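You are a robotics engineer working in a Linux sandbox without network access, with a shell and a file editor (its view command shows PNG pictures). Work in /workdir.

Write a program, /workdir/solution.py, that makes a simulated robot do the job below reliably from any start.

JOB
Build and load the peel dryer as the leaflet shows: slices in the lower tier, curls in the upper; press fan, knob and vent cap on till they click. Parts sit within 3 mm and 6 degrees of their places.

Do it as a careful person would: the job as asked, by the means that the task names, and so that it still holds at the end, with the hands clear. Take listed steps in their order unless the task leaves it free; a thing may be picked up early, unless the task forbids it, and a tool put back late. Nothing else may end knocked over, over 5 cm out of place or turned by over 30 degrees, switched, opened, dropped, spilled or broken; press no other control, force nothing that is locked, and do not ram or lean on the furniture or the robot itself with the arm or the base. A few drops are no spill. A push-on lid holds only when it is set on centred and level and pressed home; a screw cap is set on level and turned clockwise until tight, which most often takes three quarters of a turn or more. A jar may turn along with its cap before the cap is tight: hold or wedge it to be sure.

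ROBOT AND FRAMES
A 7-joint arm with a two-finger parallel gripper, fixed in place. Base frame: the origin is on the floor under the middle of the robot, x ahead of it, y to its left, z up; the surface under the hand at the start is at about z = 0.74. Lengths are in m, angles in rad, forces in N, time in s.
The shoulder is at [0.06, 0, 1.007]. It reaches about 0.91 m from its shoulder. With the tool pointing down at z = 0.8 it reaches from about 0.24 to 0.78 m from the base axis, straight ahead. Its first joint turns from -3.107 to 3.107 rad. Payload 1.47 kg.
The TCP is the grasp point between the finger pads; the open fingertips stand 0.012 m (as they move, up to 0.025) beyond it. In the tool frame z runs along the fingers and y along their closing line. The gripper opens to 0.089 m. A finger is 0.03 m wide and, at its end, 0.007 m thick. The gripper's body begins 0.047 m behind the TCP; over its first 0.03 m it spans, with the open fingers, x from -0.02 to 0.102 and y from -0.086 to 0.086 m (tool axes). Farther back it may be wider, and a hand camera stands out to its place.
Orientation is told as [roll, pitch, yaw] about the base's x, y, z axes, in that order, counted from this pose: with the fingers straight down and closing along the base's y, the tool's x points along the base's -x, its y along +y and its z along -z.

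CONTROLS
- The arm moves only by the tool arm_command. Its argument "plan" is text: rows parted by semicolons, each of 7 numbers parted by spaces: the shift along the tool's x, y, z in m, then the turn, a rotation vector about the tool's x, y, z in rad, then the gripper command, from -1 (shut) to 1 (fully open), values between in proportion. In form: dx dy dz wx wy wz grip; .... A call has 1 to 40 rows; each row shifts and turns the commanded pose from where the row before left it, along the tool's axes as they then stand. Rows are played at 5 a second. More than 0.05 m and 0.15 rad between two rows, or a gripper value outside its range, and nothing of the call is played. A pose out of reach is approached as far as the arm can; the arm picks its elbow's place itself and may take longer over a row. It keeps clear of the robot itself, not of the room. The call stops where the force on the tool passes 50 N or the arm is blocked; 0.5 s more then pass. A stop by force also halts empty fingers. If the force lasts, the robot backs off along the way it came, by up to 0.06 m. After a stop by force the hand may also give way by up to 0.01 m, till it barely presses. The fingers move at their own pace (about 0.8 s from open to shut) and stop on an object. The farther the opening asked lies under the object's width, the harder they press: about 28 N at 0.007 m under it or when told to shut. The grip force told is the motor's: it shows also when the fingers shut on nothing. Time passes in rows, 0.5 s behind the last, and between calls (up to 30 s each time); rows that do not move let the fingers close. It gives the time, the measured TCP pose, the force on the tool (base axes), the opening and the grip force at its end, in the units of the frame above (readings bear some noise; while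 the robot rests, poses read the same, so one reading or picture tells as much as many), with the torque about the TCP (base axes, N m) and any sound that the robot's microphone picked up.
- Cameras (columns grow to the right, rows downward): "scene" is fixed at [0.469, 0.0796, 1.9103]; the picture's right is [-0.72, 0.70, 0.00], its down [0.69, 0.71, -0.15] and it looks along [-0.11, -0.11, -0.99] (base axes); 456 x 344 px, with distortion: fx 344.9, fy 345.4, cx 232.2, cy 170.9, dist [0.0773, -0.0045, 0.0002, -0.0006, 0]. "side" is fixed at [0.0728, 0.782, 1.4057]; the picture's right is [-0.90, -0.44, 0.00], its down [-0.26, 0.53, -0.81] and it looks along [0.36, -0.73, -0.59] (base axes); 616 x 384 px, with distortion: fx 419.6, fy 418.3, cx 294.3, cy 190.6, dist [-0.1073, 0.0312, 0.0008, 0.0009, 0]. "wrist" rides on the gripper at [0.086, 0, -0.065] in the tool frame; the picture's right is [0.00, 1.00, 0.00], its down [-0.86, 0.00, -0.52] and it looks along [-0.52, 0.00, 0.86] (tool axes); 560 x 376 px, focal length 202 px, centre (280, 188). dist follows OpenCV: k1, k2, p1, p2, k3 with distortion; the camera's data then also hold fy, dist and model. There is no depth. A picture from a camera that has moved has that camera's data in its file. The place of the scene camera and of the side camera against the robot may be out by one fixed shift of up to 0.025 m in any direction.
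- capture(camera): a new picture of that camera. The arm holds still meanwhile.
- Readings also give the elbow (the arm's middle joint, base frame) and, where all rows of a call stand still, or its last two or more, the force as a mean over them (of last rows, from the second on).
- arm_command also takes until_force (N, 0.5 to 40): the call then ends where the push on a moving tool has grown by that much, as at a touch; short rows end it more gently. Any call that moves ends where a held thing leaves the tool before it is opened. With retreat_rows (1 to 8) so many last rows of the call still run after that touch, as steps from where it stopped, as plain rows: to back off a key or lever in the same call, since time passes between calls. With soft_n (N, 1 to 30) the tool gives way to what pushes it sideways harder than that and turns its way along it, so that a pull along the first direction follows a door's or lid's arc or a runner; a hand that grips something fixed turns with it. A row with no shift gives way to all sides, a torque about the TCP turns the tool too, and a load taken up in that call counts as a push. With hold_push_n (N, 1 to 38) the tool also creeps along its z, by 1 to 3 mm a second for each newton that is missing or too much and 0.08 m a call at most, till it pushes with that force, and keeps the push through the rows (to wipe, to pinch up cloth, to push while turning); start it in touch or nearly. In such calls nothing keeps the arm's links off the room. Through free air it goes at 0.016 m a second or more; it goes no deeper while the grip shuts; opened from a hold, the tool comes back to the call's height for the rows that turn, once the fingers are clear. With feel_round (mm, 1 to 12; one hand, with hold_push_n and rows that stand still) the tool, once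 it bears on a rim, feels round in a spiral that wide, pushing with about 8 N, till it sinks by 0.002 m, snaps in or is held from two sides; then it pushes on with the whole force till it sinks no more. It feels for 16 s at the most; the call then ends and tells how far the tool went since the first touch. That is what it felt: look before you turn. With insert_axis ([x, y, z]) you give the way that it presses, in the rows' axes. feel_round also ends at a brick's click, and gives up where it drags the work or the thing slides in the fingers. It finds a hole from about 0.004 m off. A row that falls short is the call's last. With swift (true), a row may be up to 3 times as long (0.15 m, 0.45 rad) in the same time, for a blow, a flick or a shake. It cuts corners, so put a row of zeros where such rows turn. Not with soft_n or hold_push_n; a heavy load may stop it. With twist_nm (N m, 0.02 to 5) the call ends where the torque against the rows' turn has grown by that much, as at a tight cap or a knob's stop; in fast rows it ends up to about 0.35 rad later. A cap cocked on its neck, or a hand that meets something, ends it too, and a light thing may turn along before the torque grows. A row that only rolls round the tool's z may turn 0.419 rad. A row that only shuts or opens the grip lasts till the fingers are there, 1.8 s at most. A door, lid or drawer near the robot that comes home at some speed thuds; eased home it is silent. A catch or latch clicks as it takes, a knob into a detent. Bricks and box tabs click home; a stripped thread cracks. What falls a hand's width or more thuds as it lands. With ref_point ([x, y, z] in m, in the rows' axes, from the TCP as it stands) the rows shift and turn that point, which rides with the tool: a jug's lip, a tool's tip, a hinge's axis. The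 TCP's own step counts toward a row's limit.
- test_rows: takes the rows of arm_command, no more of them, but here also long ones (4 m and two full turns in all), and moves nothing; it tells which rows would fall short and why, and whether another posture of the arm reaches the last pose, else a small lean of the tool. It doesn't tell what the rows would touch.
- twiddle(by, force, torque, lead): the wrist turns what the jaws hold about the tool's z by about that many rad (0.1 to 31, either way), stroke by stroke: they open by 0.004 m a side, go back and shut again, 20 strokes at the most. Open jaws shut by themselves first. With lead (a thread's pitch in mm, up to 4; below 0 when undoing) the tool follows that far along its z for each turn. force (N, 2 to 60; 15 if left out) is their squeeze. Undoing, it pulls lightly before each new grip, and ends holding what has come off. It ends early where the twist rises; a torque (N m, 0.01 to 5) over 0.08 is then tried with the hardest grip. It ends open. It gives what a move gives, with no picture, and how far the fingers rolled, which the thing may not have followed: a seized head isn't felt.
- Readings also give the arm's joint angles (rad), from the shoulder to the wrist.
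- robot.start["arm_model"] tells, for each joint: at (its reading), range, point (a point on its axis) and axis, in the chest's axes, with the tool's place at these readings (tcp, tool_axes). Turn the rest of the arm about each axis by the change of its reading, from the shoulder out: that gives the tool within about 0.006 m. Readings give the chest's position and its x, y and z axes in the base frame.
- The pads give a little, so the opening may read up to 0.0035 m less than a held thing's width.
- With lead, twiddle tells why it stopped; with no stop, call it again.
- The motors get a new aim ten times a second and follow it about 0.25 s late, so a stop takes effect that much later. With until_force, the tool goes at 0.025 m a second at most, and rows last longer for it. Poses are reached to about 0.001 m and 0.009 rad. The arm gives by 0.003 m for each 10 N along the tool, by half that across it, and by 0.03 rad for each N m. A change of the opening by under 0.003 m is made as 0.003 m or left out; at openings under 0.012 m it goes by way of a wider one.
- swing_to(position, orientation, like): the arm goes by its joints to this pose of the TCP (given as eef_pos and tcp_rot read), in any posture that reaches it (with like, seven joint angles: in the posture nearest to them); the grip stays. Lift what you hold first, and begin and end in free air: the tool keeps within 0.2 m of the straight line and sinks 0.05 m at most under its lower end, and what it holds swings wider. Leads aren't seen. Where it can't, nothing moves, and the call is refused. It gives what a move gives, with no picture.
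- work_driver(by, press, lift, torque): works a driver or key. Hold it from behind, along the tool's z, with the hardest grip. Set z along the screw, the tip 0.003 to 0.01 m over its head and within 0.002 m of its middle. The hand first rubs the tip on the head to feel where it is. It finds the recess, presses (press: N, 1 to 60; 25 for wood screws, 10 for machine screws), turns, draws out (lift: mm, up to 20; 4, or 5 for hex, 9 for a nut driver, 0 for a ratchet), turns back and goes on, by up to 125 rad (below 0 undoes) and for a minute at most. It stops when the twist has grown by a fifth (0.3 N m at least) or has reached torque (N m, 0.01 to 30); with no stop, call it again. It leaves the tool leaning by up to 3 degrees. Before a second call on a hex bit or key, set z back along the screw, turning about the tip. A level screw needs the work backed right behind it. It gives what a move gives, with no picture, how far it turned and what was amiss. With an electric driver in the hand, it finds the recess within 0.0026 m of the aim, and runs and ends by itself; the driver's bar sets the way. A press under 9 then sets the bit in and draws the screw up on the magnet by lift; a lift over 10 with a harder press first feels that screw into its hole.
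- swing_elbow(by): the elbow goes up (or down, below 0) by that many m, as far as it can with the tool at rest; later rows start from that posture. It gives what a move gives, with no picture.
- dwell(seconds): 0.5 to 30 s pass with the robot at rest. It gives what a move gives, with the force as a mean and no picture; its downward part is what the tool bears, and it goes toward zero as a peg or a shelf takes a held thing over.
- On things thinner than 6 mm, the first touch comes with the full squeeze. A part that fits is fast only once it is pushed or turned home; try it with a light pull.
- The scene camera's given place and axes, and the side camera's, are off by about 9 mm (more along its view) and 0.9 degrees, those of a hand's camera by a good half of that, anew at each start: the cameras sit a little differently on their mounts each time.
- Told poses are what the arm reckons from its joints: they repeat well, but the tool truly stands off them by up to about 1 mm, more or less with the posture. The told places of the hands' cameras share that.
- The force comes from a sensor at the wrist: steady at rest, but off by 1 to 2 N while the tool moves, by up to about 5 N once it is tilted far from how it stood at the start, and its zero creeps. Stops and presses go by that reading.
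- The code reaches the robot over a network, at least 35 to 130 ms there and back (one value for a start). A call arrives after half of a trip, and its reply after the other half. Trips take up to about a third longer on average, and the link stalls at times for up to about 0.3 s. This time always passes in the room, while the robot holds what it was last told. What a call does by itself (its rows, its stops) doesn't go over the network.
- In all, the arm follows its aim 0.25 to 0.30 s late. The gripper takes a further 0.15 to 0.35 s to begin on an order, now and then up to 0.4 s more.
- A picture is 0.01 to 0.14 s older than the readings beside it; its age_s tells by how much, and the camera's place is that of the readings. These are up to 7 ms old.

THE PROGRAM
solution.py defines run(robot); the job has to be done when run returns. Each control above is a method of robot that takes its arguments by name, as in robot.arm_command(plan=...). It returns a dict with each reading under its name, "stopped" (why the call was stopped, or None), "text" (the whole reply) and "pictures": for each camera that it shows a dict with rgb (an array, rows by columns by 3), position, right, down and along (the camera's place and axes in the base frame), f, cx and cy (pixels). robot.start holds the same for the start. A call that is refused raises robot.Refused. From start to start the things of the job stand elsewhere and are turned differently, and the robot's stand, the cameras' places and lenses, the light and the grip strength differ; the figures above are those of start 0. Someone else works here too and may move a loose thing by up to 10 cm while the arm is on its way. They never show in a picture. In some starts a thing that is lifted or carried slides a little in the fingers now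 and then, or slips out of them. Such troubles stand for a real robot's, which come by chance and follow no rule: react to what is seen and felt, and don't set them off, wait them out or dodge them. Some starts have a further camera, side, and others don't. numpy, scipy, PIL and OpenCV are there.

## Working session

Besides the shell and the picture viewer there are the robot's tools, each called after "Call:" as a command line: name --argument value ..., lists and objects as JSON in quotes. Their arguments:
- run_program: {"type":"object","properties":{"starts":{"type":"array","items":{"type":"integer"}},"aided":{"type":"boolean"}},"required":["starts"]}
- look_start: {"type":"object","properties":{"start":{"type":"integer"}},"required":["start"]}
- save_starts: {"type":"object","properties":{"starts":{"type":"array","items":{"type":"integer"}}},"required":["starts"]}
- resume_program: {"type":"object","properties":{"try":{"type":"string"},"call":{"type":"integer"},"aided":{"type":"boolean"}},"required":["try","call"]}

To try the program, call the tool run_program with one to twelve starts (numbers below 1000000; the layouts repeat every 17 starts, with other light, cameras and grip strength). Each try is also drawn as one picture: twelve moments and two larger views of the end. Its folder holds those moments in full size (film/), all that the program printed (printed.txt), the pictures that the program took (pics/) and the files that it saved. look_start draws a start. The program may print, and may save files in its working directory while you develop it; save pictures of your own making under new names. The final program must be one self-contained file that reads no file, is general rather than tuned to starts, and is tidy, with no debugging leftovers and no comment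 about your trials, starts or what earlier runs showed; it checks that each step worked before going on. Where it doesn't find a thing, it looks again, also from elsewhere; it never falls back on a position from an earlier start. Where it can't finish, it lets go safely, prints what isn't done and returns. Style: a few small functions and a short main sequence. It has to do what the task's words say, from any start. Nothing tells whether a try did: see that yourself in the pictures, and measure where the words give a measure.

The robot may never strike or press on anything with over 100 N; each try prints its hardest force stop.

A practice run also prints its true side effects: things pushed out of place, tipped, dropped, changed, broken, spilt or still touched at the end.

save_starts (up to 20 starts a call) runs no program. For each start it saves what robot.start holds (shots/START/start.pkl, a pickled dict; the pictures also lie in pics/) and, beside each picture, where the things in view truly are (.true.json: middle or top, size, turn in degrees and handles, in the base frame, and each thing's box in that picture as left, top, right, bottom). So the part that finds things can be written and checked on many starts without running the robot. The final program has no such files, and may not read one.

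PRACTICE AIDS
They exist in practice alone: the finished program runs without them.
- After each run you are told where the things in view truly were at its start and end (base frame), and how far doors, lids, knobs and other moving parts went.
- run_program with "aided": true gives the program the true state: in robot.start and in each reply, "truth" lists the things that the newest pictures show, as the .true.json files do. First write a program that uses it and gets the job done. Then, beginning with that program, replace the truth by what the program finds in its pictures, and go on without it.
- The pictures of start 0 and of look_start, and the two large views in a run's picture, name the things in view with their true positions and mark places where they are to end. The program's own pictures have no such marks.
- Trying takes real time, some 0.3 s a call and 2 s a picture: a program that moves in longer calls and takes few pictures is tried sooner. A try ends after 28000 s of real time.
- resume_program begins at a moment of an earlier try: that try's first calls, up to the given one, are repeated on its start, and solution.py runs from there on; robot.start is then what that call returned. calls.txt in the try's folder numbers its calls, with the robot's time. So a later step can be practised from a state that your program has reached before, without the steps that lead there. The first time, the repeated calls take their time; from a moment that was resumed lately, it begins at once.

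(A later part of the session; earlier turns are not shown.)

View /workdir/o.png

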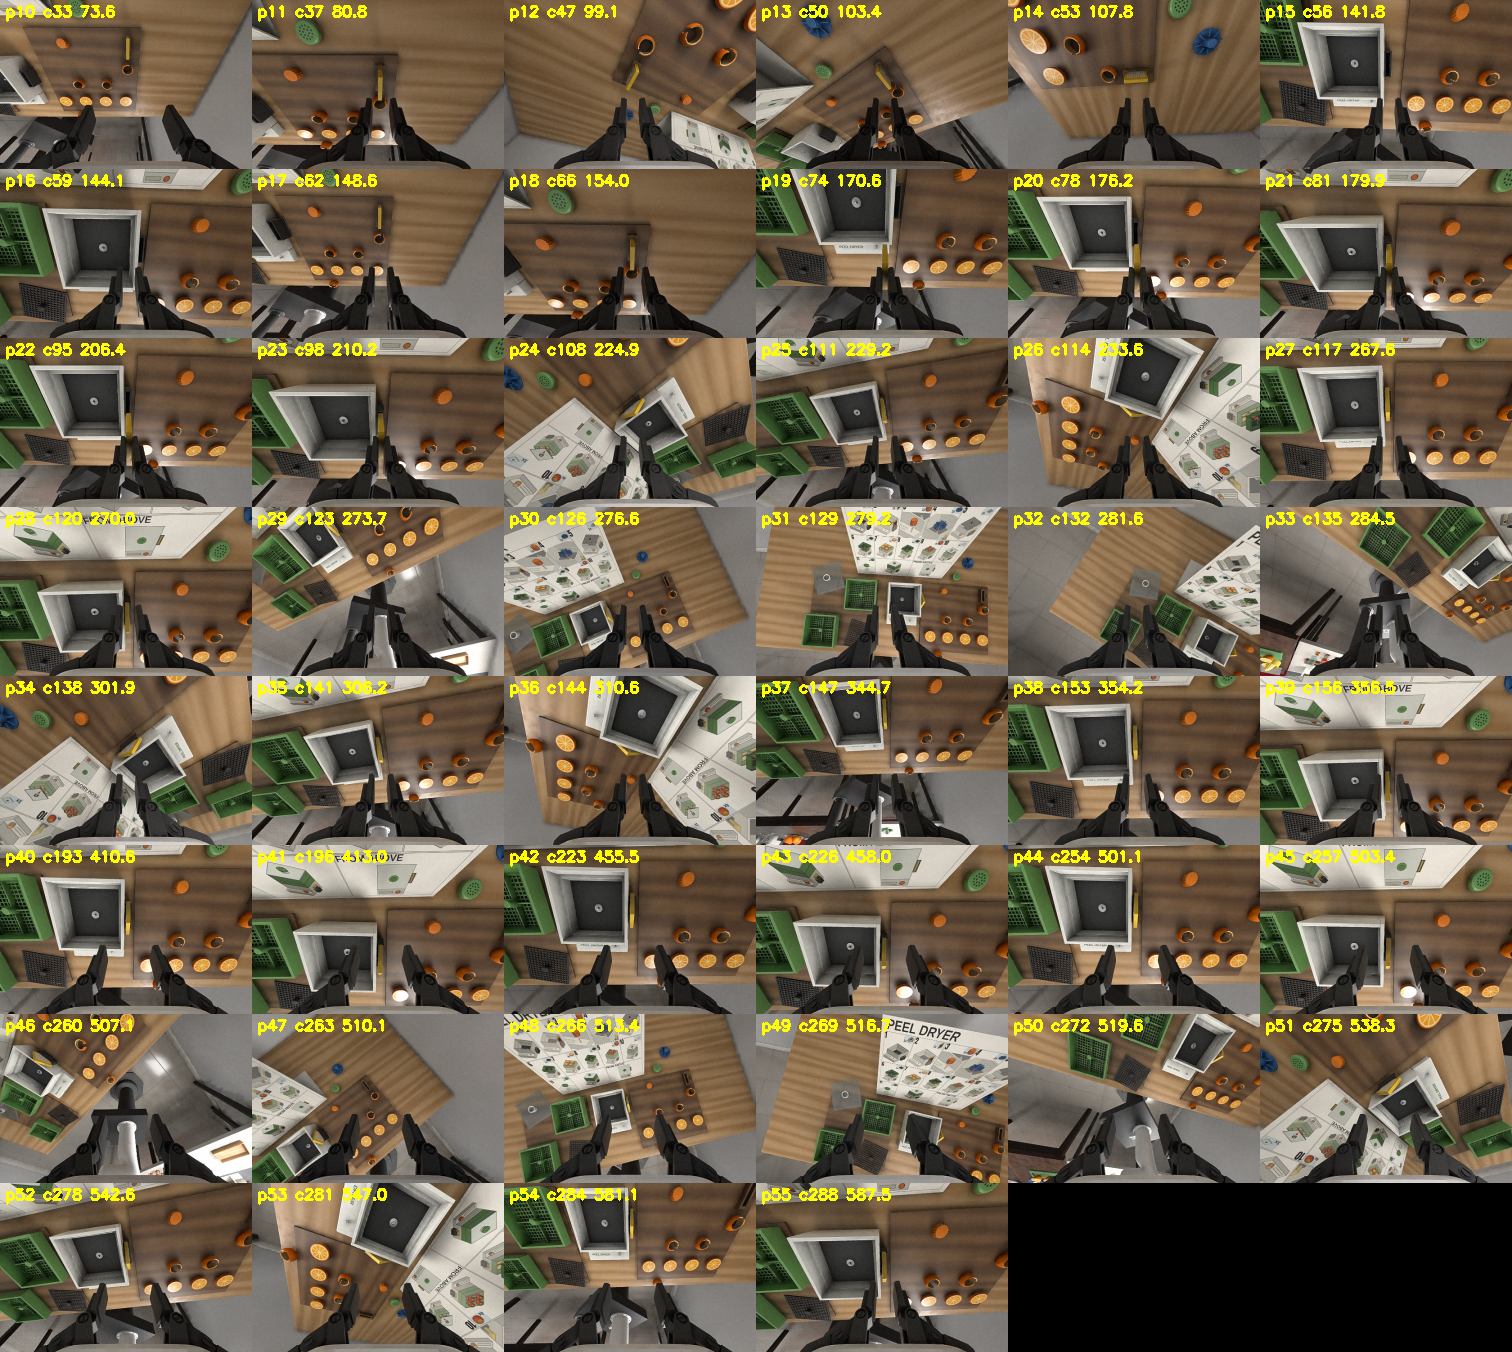

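```bash
cd /workdir && wc -l src/*.py && ls runs | tail -30
```

```text
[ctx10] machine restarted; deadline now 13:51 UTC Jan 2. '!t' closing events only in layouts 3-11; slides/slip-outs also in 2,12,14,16
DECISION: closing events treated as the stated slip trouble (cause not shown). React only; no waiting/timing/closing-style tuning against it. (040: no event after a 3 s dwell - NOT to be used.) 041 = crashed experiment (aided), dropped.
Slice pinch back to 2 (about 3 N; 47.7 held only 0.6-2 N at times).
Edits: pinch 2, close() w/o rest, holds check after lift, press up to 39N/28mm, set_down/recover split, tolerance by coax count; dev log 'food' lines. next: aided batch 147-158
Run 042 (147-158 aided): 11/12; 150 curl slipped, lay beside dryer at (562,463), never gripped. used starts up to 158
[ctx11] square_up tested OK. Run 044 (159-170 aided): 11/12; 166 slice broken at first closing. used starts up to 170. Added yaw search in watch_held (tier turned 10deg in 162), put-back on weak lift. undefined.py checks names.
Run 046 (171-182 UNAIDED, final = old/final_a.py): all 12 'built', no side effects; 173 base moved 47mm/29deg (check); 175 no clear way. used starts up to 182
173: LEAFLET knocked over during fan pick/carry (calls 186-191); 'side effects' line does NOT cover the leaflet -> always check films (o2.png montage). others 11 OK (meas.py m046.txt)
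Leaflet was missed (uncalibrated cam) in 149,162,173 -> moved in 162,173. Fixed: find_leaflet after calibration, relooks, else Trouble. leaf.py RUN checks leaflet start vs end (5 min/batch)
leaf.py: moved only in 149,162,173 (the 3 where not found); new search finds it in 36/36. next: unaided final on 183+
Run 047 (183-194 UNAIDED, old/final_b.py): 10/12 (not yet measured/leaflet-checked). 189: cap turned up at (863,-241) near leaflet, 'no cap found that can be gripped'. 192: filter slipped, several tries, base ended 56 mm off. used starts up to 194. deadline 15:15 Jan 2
  179 src/a_geo.py
  192 src/b_kinds.py
  203 src/c_vision.py
   32 src/d_world.py
  142 src/e_arm.py
  217 src/f_bench.py
  474 src/g_job.py
 1439 total
044_start166
044_start167
044_start168
044_start169
044_start170
045_start162
046_start171
046_start172
046_start173
046_start174
046_start175
046_start176
046_start177
046_start178
046_start179
046_start180
046_start181
046_start182
047_start183
047_start184
047_start185
047_start186
047_start187
047_start188
047_start189
047_start190
047_start191
047_start192
047_start193
047_start194
```

```bash
cd /workdir && cat src/g_job.py
```

```text
# ---------------------------------------------------------------- planning

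HOVER = 14
RETRIES = 10


def grip_pose(grip, spin, lean, offset, rise):
    """The hand's pose on a part, with the fingers' low corner at the wanted height."""
    corner = np.copysign(min(15 * np.cos(lean), 1.5 / np.tan(abs(lean) + 1e-6)), lean)
    return (pose(yaw=spin) @ pose(corner + offset, 0, grip.tips + rise, pitch=lean)
            @ pose(-np.copysign(15, lean), 0, fingertip(grip.width)))


def spread(grip, taking):
    """The opening with which the fingers come to a part or leave it."""
    return grip.width + ((10 if grip.soft else 16) if taking else (4.5 if grip.soft else 9))


def top_view(kind, hand):
    return hand @ pose(50, 0, 200 if kind.radius > 50 else 150)


def seat_view(kind, hand):
    return pose(z=80 if kind.radius > 50 else 60) @ hand @ pose(30)


def crowding(points, poses, solids):
    """A cost that grows as the hand comes near to things."""
    room = min(clearance(apply(T, points), solids) for T in poses)
    return np.inf if room < 0.2 else 6 / min(room, 12) - 0.5


def awkwardness(hand):
    """A cost for leaning the hand and for turning its camera toward the robot."""
    lean = np.arccos(min(hand[2, 2], 1))
    return lean * (5 + 2 * lean) + 0.3 * (1 + np.cos(numbers(hand)[5] - bearing(hand))) if lean < 1.25 else np.inf


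def plan_seat(bench, step, seats, grip, held, but=None):
    """The cost, and the seat turned as it suits the hand, for a part that sits in the hand at held."""
    points, solids = hand_points(spread(grip, False)), bench.obstacles(but)

    def hand(seat):
        return bench.base @ seat @ pose(z=step.fall) @ inv(held)

    def extra(seat, limit):
        T = hand(seat)
        cost = crowding(points, [T, pose(z=15) @ T, T @ pose(z=25)], solids)
        return cost if cost < limit and bench.arm.reaches(T, seat_view(step.kind, T)) else np.inf

    return cheapest([(awkwardness(hand(seat @ turn)), seat @ turn) for seat in seats for turn in step.kind.turns], extra)


def grounded(hand, points):
    """Whether the gripper, behind its fingers, comes down to the bench."""
    return apply(hand, points[points[:, 2] > 10])[:, 2].min() < TABLE + 13


def rests(kind, held, points):
    """Poses of the hand that stand its part on the table under the origin, each with a cost for the part's tilt."""
    tilt, side = np.arccos(min(held[2, 2], 1)), np.arctan2(held[1, 2], held[0, 2])
    for lean in np.linspace(0, tilt, int(tilt / 0.06) + 2):
        hand = pose(pitch=-lean) @ pose(yaw=-side)
        hand = pose(*-(hand @ held)[:2, 3], TABLE - apply(hand @ held, kind.bounds)[:, 2].min()) @ hand
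        if lean < 1.25 and not grounded(hand, points):
            yield 30 * (tilt - lean) + np.clip(TABLE - apply(hand, points)[:, 2].min(), 0, 12) / 3, hand


def plan_grip(bench, step, seats, part, steady, rough=False):
    """The hand's pose on the part that serves best to take it and to seat it, or else to right it.

    If rough, the part is taken to lie level where that leaves a way to grip it.
    """
    grip, at, onward = GRIPS[part.kind], levelled(part.pose) if rough else part.pose, {}
    floor = box(-2000, 2000, -2000, 2000, 0, TABLE - 8 if at[2, 2] > 0.99 else apply(at, part.kind.bounds)[:, 2].min() - 1)
    points, solids = hand_points(spread(grip, True)), np.array(bench.obstacles(but=part) + [floor])

    def then(held):
        righting = 25 + min(cost + awkwardness(hand) for cost, hand in rests(step.kind, held, points))
        return min(righting, plan_seat(bench, step, seats, grip, held, part)[0]) if part.kind is step.kind else righting

    def extra(choice, limit):
        T = at @ grip_pose(grip, *choice)
        way = [T, T @ pose(z=20), T @ pose(z=45), pose(z=50) @ T, pose(z=90) @ T] + [top_view(part.kind, T)] * (not steady)
        shape = (choice[0] * bool(part.kind.period), *choice[1:])
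        if onward.get(shape, 0) > limit or grounded(T, points) or not bench.arm.reaches(*way[::2], way[-1]):
            return np.inf
        cost = crowding(points, way, solids)
        if cost < limit and shape not in onward:
            onward[shape] = then(inv(grip_pose(grip, *shape)) @ part.kind.upright)
        return cost + onward.get(shape, np.inf)

    def cost(choice):
        T = at @ grip_pose(grip, *choice)
        repeats = sum((T[:3, 1] @ other[:3, 1]) ** 2 for other in bench.tried if distance(T, other) < 30)
        hiding = bool(part.kind.period) * sin(2 * choice[0]) ** 2
        return awkwardness(T) + 0.5 * choice[3] + steady * angle(T, bench.arm.hand) + (6 if grip.soft else 2) * repeats + hiding

    leans = radians([0, 10, 20, 30, 37, 44, 50, 56, 62, -10, -20, -27, -35, -44, -54])
    offsets = grip.offsets + grip.corners if at[2, 2] < 0.95 else grip.offsets
    choice = cheapest([(cost(choice), choice) for choice in product(grip.spins, leans, offsets, (0, 2))], extra)[1]
    if choice is None and rough and part.pose[2, 2] < 0.95:
        return plan_grip(bench, step, seats, part, steady)
    if choice is None:
        raise Trouble(f"there is no way to grip the {part.kind.name}")
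    return at @ grip_pose(grip, *choice)


def plan_rest(bench):
    """The hand's pose that holds its part over a free spot, as upright as the hand allows."""
    kind, points, solids = bench.held.kind, bench.bulk(), np.array(bench.obstacles())

    def drawback(spot):
        room = clearance(apply(spot, [[0, 0, 12]]), solids, kind.radius + 70)
        used = sum(apart(spot, T) < 40 for T in bench.tried)
        return apart(spot, bench.arm.hand) / 200 + abs(norm(spot[:2, 3]) - 580) / 80 - room / 15 + 2 * used

    spots = []
    for spot in sorted(bench.spots, key=drawback):
        spots += [spot] * all(apart(spot, other) > 60 for other in spots)
    options = [(cost + 0.5 * rank, pose(*spot[:2, 3], yaw=yaw) @ hand) for cost, hand in rests(kind, bench.held.pose, points)
               for rank, spot in enumerate(spots[:5]) for yaw in np.arange(12) * pi / 6]

    def extra(T, _):
        return crowding(points, [T, T @ pose(z=25)], solids) if bench.arm.reaches(T, pose(z=40) @ T) else np.inf

    hand = cheapest([(cost + awkwardness(T), T) for cost, T in options], extra)[1]
    if hand is None:
        raise Trouble(f"there is no place to set the {kind.name} down")
    return pose(z=TABLE + 21 - apply(hand, points)[:, 2].min()) @ hand


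# ---------------------------------------------------------------- taking

def choose(bench, step, seats):
    """The part of the step's kind to take next, and the hand's pose on it; None if there is none."""
    parts = [thing for thing in bench.loose if thing.kind in step.forms]
    for part in sorted(parts, key=lambda thing: (thing.score < 0.6, apart(thing.pose, bench.base))):
        with suppress(Trouble):
            return part, plan_grip(bench, step, seats, part, 0, rough=True)
    return None, None


def find(bench, step, seats):
    """Goes to look down on a part of the step's kind. Returns the part and the picture."""
    searches = [lambda: bench.survey(step.forms), lambda: bench.hunt(step.forms, bench.base @ step.seats[0] @ pose(z=50))]
    for _ in range(8):
        part, hand = choose(bench, step, seats)
        if part is None and not searches:
            break
        if part is None:
            searches.pop(0)()
            continue
        bench.travel(top_view(part.kind, hand))
        view = bench.look()
        bench.refresh([view], 150)
        for thing in [thing for thing in bench.loose if thing.kind is part.kind and apart(thing.pose, part.pose) < 15]:
            if thing.score > SURE:
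                return thing, view
            bench.loose.remove(thing)
    raise Trouble(f"no {step.kind.name} was found that can be gripped")


def measure(bench, step, seats, part, top):
    """Looks at the part from where the fingers will come at it. Returns the hand's pose on it."""
    views, hand = [top.behind(bench.dryer())], plan_grip(bench, step, seats, part, 1, rough=True)
    for _ in range(3):
        bench.travel(hand @ pose(z=45))
        views.append(bench.look().behind(bench.dryer()))
        part.pose = settle(part.kind, part.pose, views, (0, -4, 4), TRUST, (0.35, 0.7)).pose
        if support(part.kind, part.pose, views[-1:]) < 0.35:
            bench.loose.remove(part)
            bench.hunt(step.forms, pose(z=35) @ part.pose @ part.kind.upright)
            raise Trouble(f"the {part.kind.name} is not where it seemed")
        hand = plan_grip(bench, step, seats, part, 3)
        if angle(hand, bench.arm.hand) < 0.3:
            break
    return hand


def close(arm, grip, misses):
    """Shuts the fingers on the part, a little farther for each earlier miss. Returns whether they have it firmly."""
    arm.grip(grip.width - grip.pinch - 0.5 * min(misses, 3))
    return arm.holds(FIRM) and abs(arm.opening - grip.width) < (1.5 if arm.stopped else 4)


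def take(bench, step, seats):
    """Finds a part, grips it and lifts it; if the hold proves weak, the part is put straight back."""
    part, top = find(bench, step, seats)
    arm, grip, part.score = bench.arm, GRIPS[part.kind], 0.5
    arm.grip(spread(grip, True))
    hand = measure(bench, step, seats, part, top)
    bench.travel(hand @ pose(z=35))
    misses = sum(distance(hand, other) < 30 for other in bench.tried)
    bench.tried.append(hand)
    if not arm.move(hand, 2.5, until_force=5):
        arm.move(arm.hand @ pose(z=1.5))
        if distance(arm.hand, hand) > 6:
            raise Trouble(f"the fingers met something on the way to the {part.kind.name}")
    if not close(arm, grip, misses):
        raise Trouble(f"the fingers missed the {part.kind.name}")
    bench.loose.remove(part)
    bench.held, bench.grip = Thing(step.kind, inv(arm.hand) @ part.pose @ part.kind.upright), grip
    if not (arm.play(between(arm.aim, pose(z=10) @ arm.aim, 5)) and arm.holds(FIRM)):
        if arm.holds():
            arm.move(hand, 0.6, until_force=2.5)
            arm.grip(spread(grip, False))
        raise Trouble(f"the {part.kind.name} did not lift")


def let_go(bench):
    arm = bench.arm
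    arm.grip(max(spread(bench.grip, False), arm.opening + 4) if bench.held else arm.opening + 4)
    bench.held = None
    arm.move(arm.aim @ pose(z=25), 5)
    arm.move(pose(z=40) @ arm.aim)


def set_down(bench):
    """Stands what the hand holds on a free spot and takes the hand clear. Returns where the part was let go."""
    arm, held = bench.arm, bench.held
    with suppress(Trouble):
        if held and arm.holds():
            bench.carry(plan_rest(bench))
    with suppress(Trouble):
        if held and arm.holds():
            arm.move(pose(z=TABLE - 3 - apply(arm.aim, bench.bulk())[:, 2].min()) @ arm.aim, 0.6, until_force=2.5)
    spot = arm.hand @ held.pose if held else None
    let_go(bench)
    return spot


def recover(bench, step, trouble):
    """Frees the hand after a mishap, and sees how the part now lies."""
    print(f"Trying again: {trouble}.")
    with suppress(Trouble):
        spot = set_down(bench)
        if spot is not None:
            bench.hunt(step.forms, pose(z=10) @ spot)


# ---------------------------------------------------------------- seating

def standoff(kind, error):
    """How far above their places the points of a part are, given its pose in its seat's frame."""
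    return apply(error, kind.bounds)[:, 2] - kind.bounds[:, 2]


def lower(bench, step, seat, attempt):
    """Leads the held part down into its seat, a little differently at each attempt. Returns whether it went in."""
    arm, kind, place = bench.arm, step.kind, bench.base @ seat
    nudge = pose(*0.6 * np.sqrt(attempt) * np.array([np.cos(2.4 * attempt), np.sin(2.4 * attempt)]))
    corner = nearest_turn(pose(), inv(seat) if kind is FILTER else inv(bench.held.pose) @ pose(yaw=pi / 4 + pi * attempt), kind.period)
    way = [pose(z=step.entry) @ corner @ stage @ inv(corner) for stage in step.way]
    goal = step.fall if step.soft else step.fall - 4
    if kind in (TIER, LID):
        # The joint's play is used to bring the stack back over the housing.
        way[-1] = pose(*np.clip((inv(place) @ bench.footing @ seat)[:2, 3], -0.8, 0.8)) @ way[-1]
    end = pose(*way[-1][:2, 3], goal) if way else pose(z=goal)

    def hand(shift):
        return place @ nudge @ shift @ inv(bench.held.pose)

    def height():
        if kind.radius > 50:
            bench.watch_held(bench.look())
        return standoff(kind, inv(place) @ arm.hand @ bench.held.pose).max()

    if kind is FILTER:
        # The first touch on the pocket tells how far the filter hangs out of the fingers.
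        arm.move(hand(pose(z=6) @ way.pop(0)), 1, until_force=4)
        arm.move(hand(pose(z=-1) @ way[0]), 0.5, until_force=2.5)
        bench.held.pose = inv(arm.hand) @ pose(z=min((hand(way[0]) - arm.hand)[2, 3] + 0.8, 0)) @ arm.hand @ bench.held.pose
    if way:
        all(arm.move(hand(stage), 1, until_force=12) for stage in way)
        if height() > step.entry - 1:
            return False
    else:
        arm.move(hand(pose(z=step.entry + 3)), 2, until_force=3)
    arm.move(hand(end), 0.6, until_force=3)
    if step.clicks and height() > step.entry - 3:
        arm.feel_round()
    if height() > (step.fall + 2.5 if step.soft else step.entry - 2):
        return False
    if step.top and "snap" not in arm.sounds:
        arm.move(pose(z=goal - height()) @ arm.aim, 0.8, until_force=16)
        arm.move(arm.hand)
    return True


def seat_part(bench, step, seats):
    """Carries the held part to a seat, sets it in and lets go."""
    arm = bench.arm

    def hand(height):
        return bench.base @ seat @ pose(z=height) @ inv(bench.held.pose)

    for attempt in range(6):
        seat, was = plan_seat(bench, step, seats, bench.grip, bench.held.pose)[1], bench.base
        if seat is None or bench.grip is not GRIPS[step.kind]:
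            raise Trouble(f"the {step.kind.name} has to be set down and gripped anew")
        bench.carry(seat_view(step.kind, hand(step.fall)))
        above = bench.look()
        bench.watch_held(above)
        bench.track([above])
        if apart(was, bench.base) > 10:
            continue
        arm.move(hand(step.entry + HOVER), 5, until_force=4)
        near = bench.look()
        bench.watch_held(near)
        bench.track([above, near])
        if lower(bench, step, seat, attempt):
            return let_go(bench)
        height = standoff(step.kind, inv(bench.base @ seat) @ arm.hand @ bench.held.pose).min()
        arm.move(pose(z=step.entry + HOVER - height) @ arm.aim, 4)
    raise Trouble(f"the {step.kind.name} does not go in")


def reach_down(bench, tips, opening):
    """Brings the fingers over the one of these fingertip poses that leaves most room. Returns the hand's pose there."""
    points, solids, hands = hand_points(opening), bench.obstacles(), [T @ pose(z=fingertip(opening)) for T in tips]
    hand = cheapest([(awkwardness(T), T) for T in hands],
                    lambda T, _: crowding(points, [T], solids) if bench.arm.reaches(T, pose(z=70) @ T) else np.inf)[1]
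    if hand is None:
        raise Trouble("the fingers cannot reach the part in the dryer")
    bench.arm.grip(opening)
    bench.travel(pose(z=70) @ hand)
    return hand


def press_home(bench, step):
    """Presses on the part's top with shut fingers, harder by stages. Returns whether it went home."""
    arm = bench.arm
    if "snap" in arm.sounds:
        return True
    bench.built = [thing for thing in bench.built if thing.kind is not step.kind]
    hand = reach_down(bench, [bench.base @ step.seats[0] @ pose(*step.top) @ turn for turn in step.kind.turns], 0)
    arm.move(hand @ pose(z=step.entry + 2), 5, until_force=5)
    rest, touched = arm.force, not arm.move(hand @ pose(z=-4), 0.8, until_force=4)
    touch = target = arm.hand
    while touched and "snap" not in arm.sounds and (arm.force - rest)[2] < 39 and (hand - target)[2, 3] < 28:
        if not step.clicks and (arm.hand - hand)[2, 3] < 0:
            break
        target = pose(*0.1 * (arm.force - rest)[:2], -1.5) @ target
        touched = arm.move(target, 0.8)
    down = touched and abs(arm.hand - hand)[2, 3] < 2
    arm.move(touch @ pose(z=2), 2)
    arm.move(hand @ pose(z=70), 6)
    arm.grip(60)
    return "snap" in arm.sounds if step.clicks else down


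def coax(bench, thing, seat, attempt):
    """Slides a piece of food to its seat under a light touch; a slice that is far off is tipped a little, to pass the grid."""
    arm, height, place = bench.arm, thing.kind.bounds[:, 2].max(), bench.base @ seat
    top = pose(*apply(thing.pose, [0, 0, height / 2]) + [0, 0, height / 2 + 4])
    if thing.kind is SLICE and apart(thing.pose, place) > 4 and attempt % 3:
        side = top @ pose(yaw=numbers(bench.base)[5] + np.arctan2(seat[1, 3], seat[0, 3]) + 1.1 * (-1) ** attempt) @ pose(16)
        hand = reach_down(bench, [side @ pose(pitch=0.12) @ pose(-15, yaw=yaw) for yaw in (0, pi)], 0)
    else:
        hand = reach_down(bench, [top @ turn for turn in thing.kind.turns], 14)
    arm.move(hand, 4, until_force=3)
    if not arm.move(pose(z=-8) @ hand, 0.3, until_force=2):
        arm.move(pose(*(place - thing.pose)[:2, 3]) @ arm.aim, 0.4, hold_push_n=2)
        arm.aim = arm.hand
    arm.move(pose(z=60) @ arm.aim, 5)
    arm.grip(60)


# ---------------------------------------------------------------- checking

def look_over(bench, step):
    """Pictures of the step's seats from two spots; the dryer's place is measured anew in them."""
    middle = bench.base @ np.mean(step.seats, axis=0)
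    outline, solids = apply(middle, step.kind.outline[:, :3]), bench.dryer()

    def spots(turn):
        above = pose(*middle[:3, 3], yaw=bearing(bench.base) + pi + turn)
        return [above @ pose(50, 0, 150, pitch=0.2), above @ pose(-35, 0, 120, pitch=0.2)]

    def cost(turn):
        return abs(turn) + 4 * hidden(outline, (spots(turn)[1] @ bench.camera.mount)[:3, 3], solids).mean()

    for turn in sorted(np.arange(-4, 4) * pi / 4, key=cost):
        views = bench.look_from(spots(turn)) if bench.arm.reaches(*spots(turn)) else []
        if len(views) == 2:
            with suppress(Trouble):
                if step.kind not in (TIER, LID):
                    bench.track(views)
            return [view.behind(bench.dryer()) for view in views]
    raise Trouble("the dryer cannot be looked over")


def inspect(bench, step, tolerance, proud):
    """Counts the parts that stand at most proud above the step's seats as built, others there as loose.

    Returns the food that lies raised, or farther than the tolerance from its seat.
    """
    bench.built = [thing for thing in bench.built if not any(thing.pose is seat for seat in step.seats)]
    kind, views, awry = step.kind, look_over(bench, step), []
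    starts = [bench.base @ seat for seat in step.seats] + views[0].search(kind, bench.base @ np.mean(step.seats, axis=0), 75)
    for thing in distinct(settle(kind, T, views, np.arange(0, step.entry + 3, 4), TRUST) for T in starts)[:kind.count]:
        bench.loose = [other for other in bench.loose if other.kind is not kind or distance(other.pose, thing.pose) > 20]
        seat = min(step.seats, key=lambda seat: apart(bench.base @ seat, thing.pose))
        error = inv(bench.base @ seat) @ thing.pose
        lift = np.abs(standoff(kind, error)).max()
        if step.soft and apart(error, pose()) < 25 and not any(other.pose is seat for other in bench.built):
            level = fit(SEATED[kind], bench.base @ seat @ pose(*error[:2, 3]), views, [3, 3, 0.2, 0.002, 0.002, 0])
            if likeness(kind, level, views, TRUST) > thing.score - 0.12:
                thing.pose, lift = level, 0
            awry += [(thing, seat)] * bool(lift >= 4 or apart(thing.pose, bench.base @ seat) > tolerance)
        elif step.soft or apart(error, pose()) > 8 or lift > proud:
            bench.loose.append(thing)
            continue
        bench.built.append(Thing(kind, seat))
    return awry


def carry_out(bench, step):
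    """Does one step of the leaflet, trying again until it is seen, felt or heard to be done."""
    def free():
        return [seat for seat in step.seats if not any(thing.pose is seat for thing in bench.built)]

    bench.arm.sounds, bench.tried, awry, coaxed = "", [], [], 0
    for attempt in range(len(step.seats) + RETRIES):
        try:
            for thing, seat in awry:
                bench.built = [other for other in bench.built if other.pose is not seat]
                coaxed += 1
                coax(bench, thing, seat, coaxed)
            if free() and not awry:
                take(bench, step, free())
                seat_part(bench, step, free())
            if step.top and press_home(bench, step):
                return bench.built.append(Thing(step.kind, step.seats[0]))
        except Trouble as trouble:
            recover(bench, step, trouble)
        awry = inspect(bench, step, 1.8 + 0.15 * coaxed, step.entry if step.top and not (step.clicks and attempt % 2) else 4)
        if not (free() or awry or step.top):
            return None
    raise Trouble(f"the {step.kind.name} could not be fitted")


def square_up(bench):
    """Centres the stack, whose joints have play, over the housing: the fingers pinch the cap where it belongs."""
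    arm, step = bench.arm, STEPS[-1]
    for _ in range(3):
        look_over(bench, step)
        x, y = (bench.base - bench.footing)[:2, 3]
        if np.hypot(x, y) < 1.3:
            return
        place = (bench.footing @ step.seats[0])[:3, 3]
        hand = reach_down(bench, [pose(*place, yaw=np.arctan2(y, x) + turn) @ pose(z=13) for turn in (-pi / 2, pi / 2)], 52)
        if arm.move(hand, 3, until_force=3):
            arm.grip(34)
            arm.grip(52)
        arm.move(pose(z=70) @ arm.aim, 5)


def run(robot):
    bench, left = Bench(robot), list(STEPS)
    try:
        bench.begin()
        while left:
            carry_out(bench, left[0])
            left.pop(0)
        square_up(bench)
        print("The dryer is built and loaded.")
    except Trouble as trouble:
        with suppress(Trouble):
            set_down(bench)
        print(f"Stopped: {trouble}. Not done: {', '.join(step.kind.name for step in left) or 'centring the stack'}.")
```

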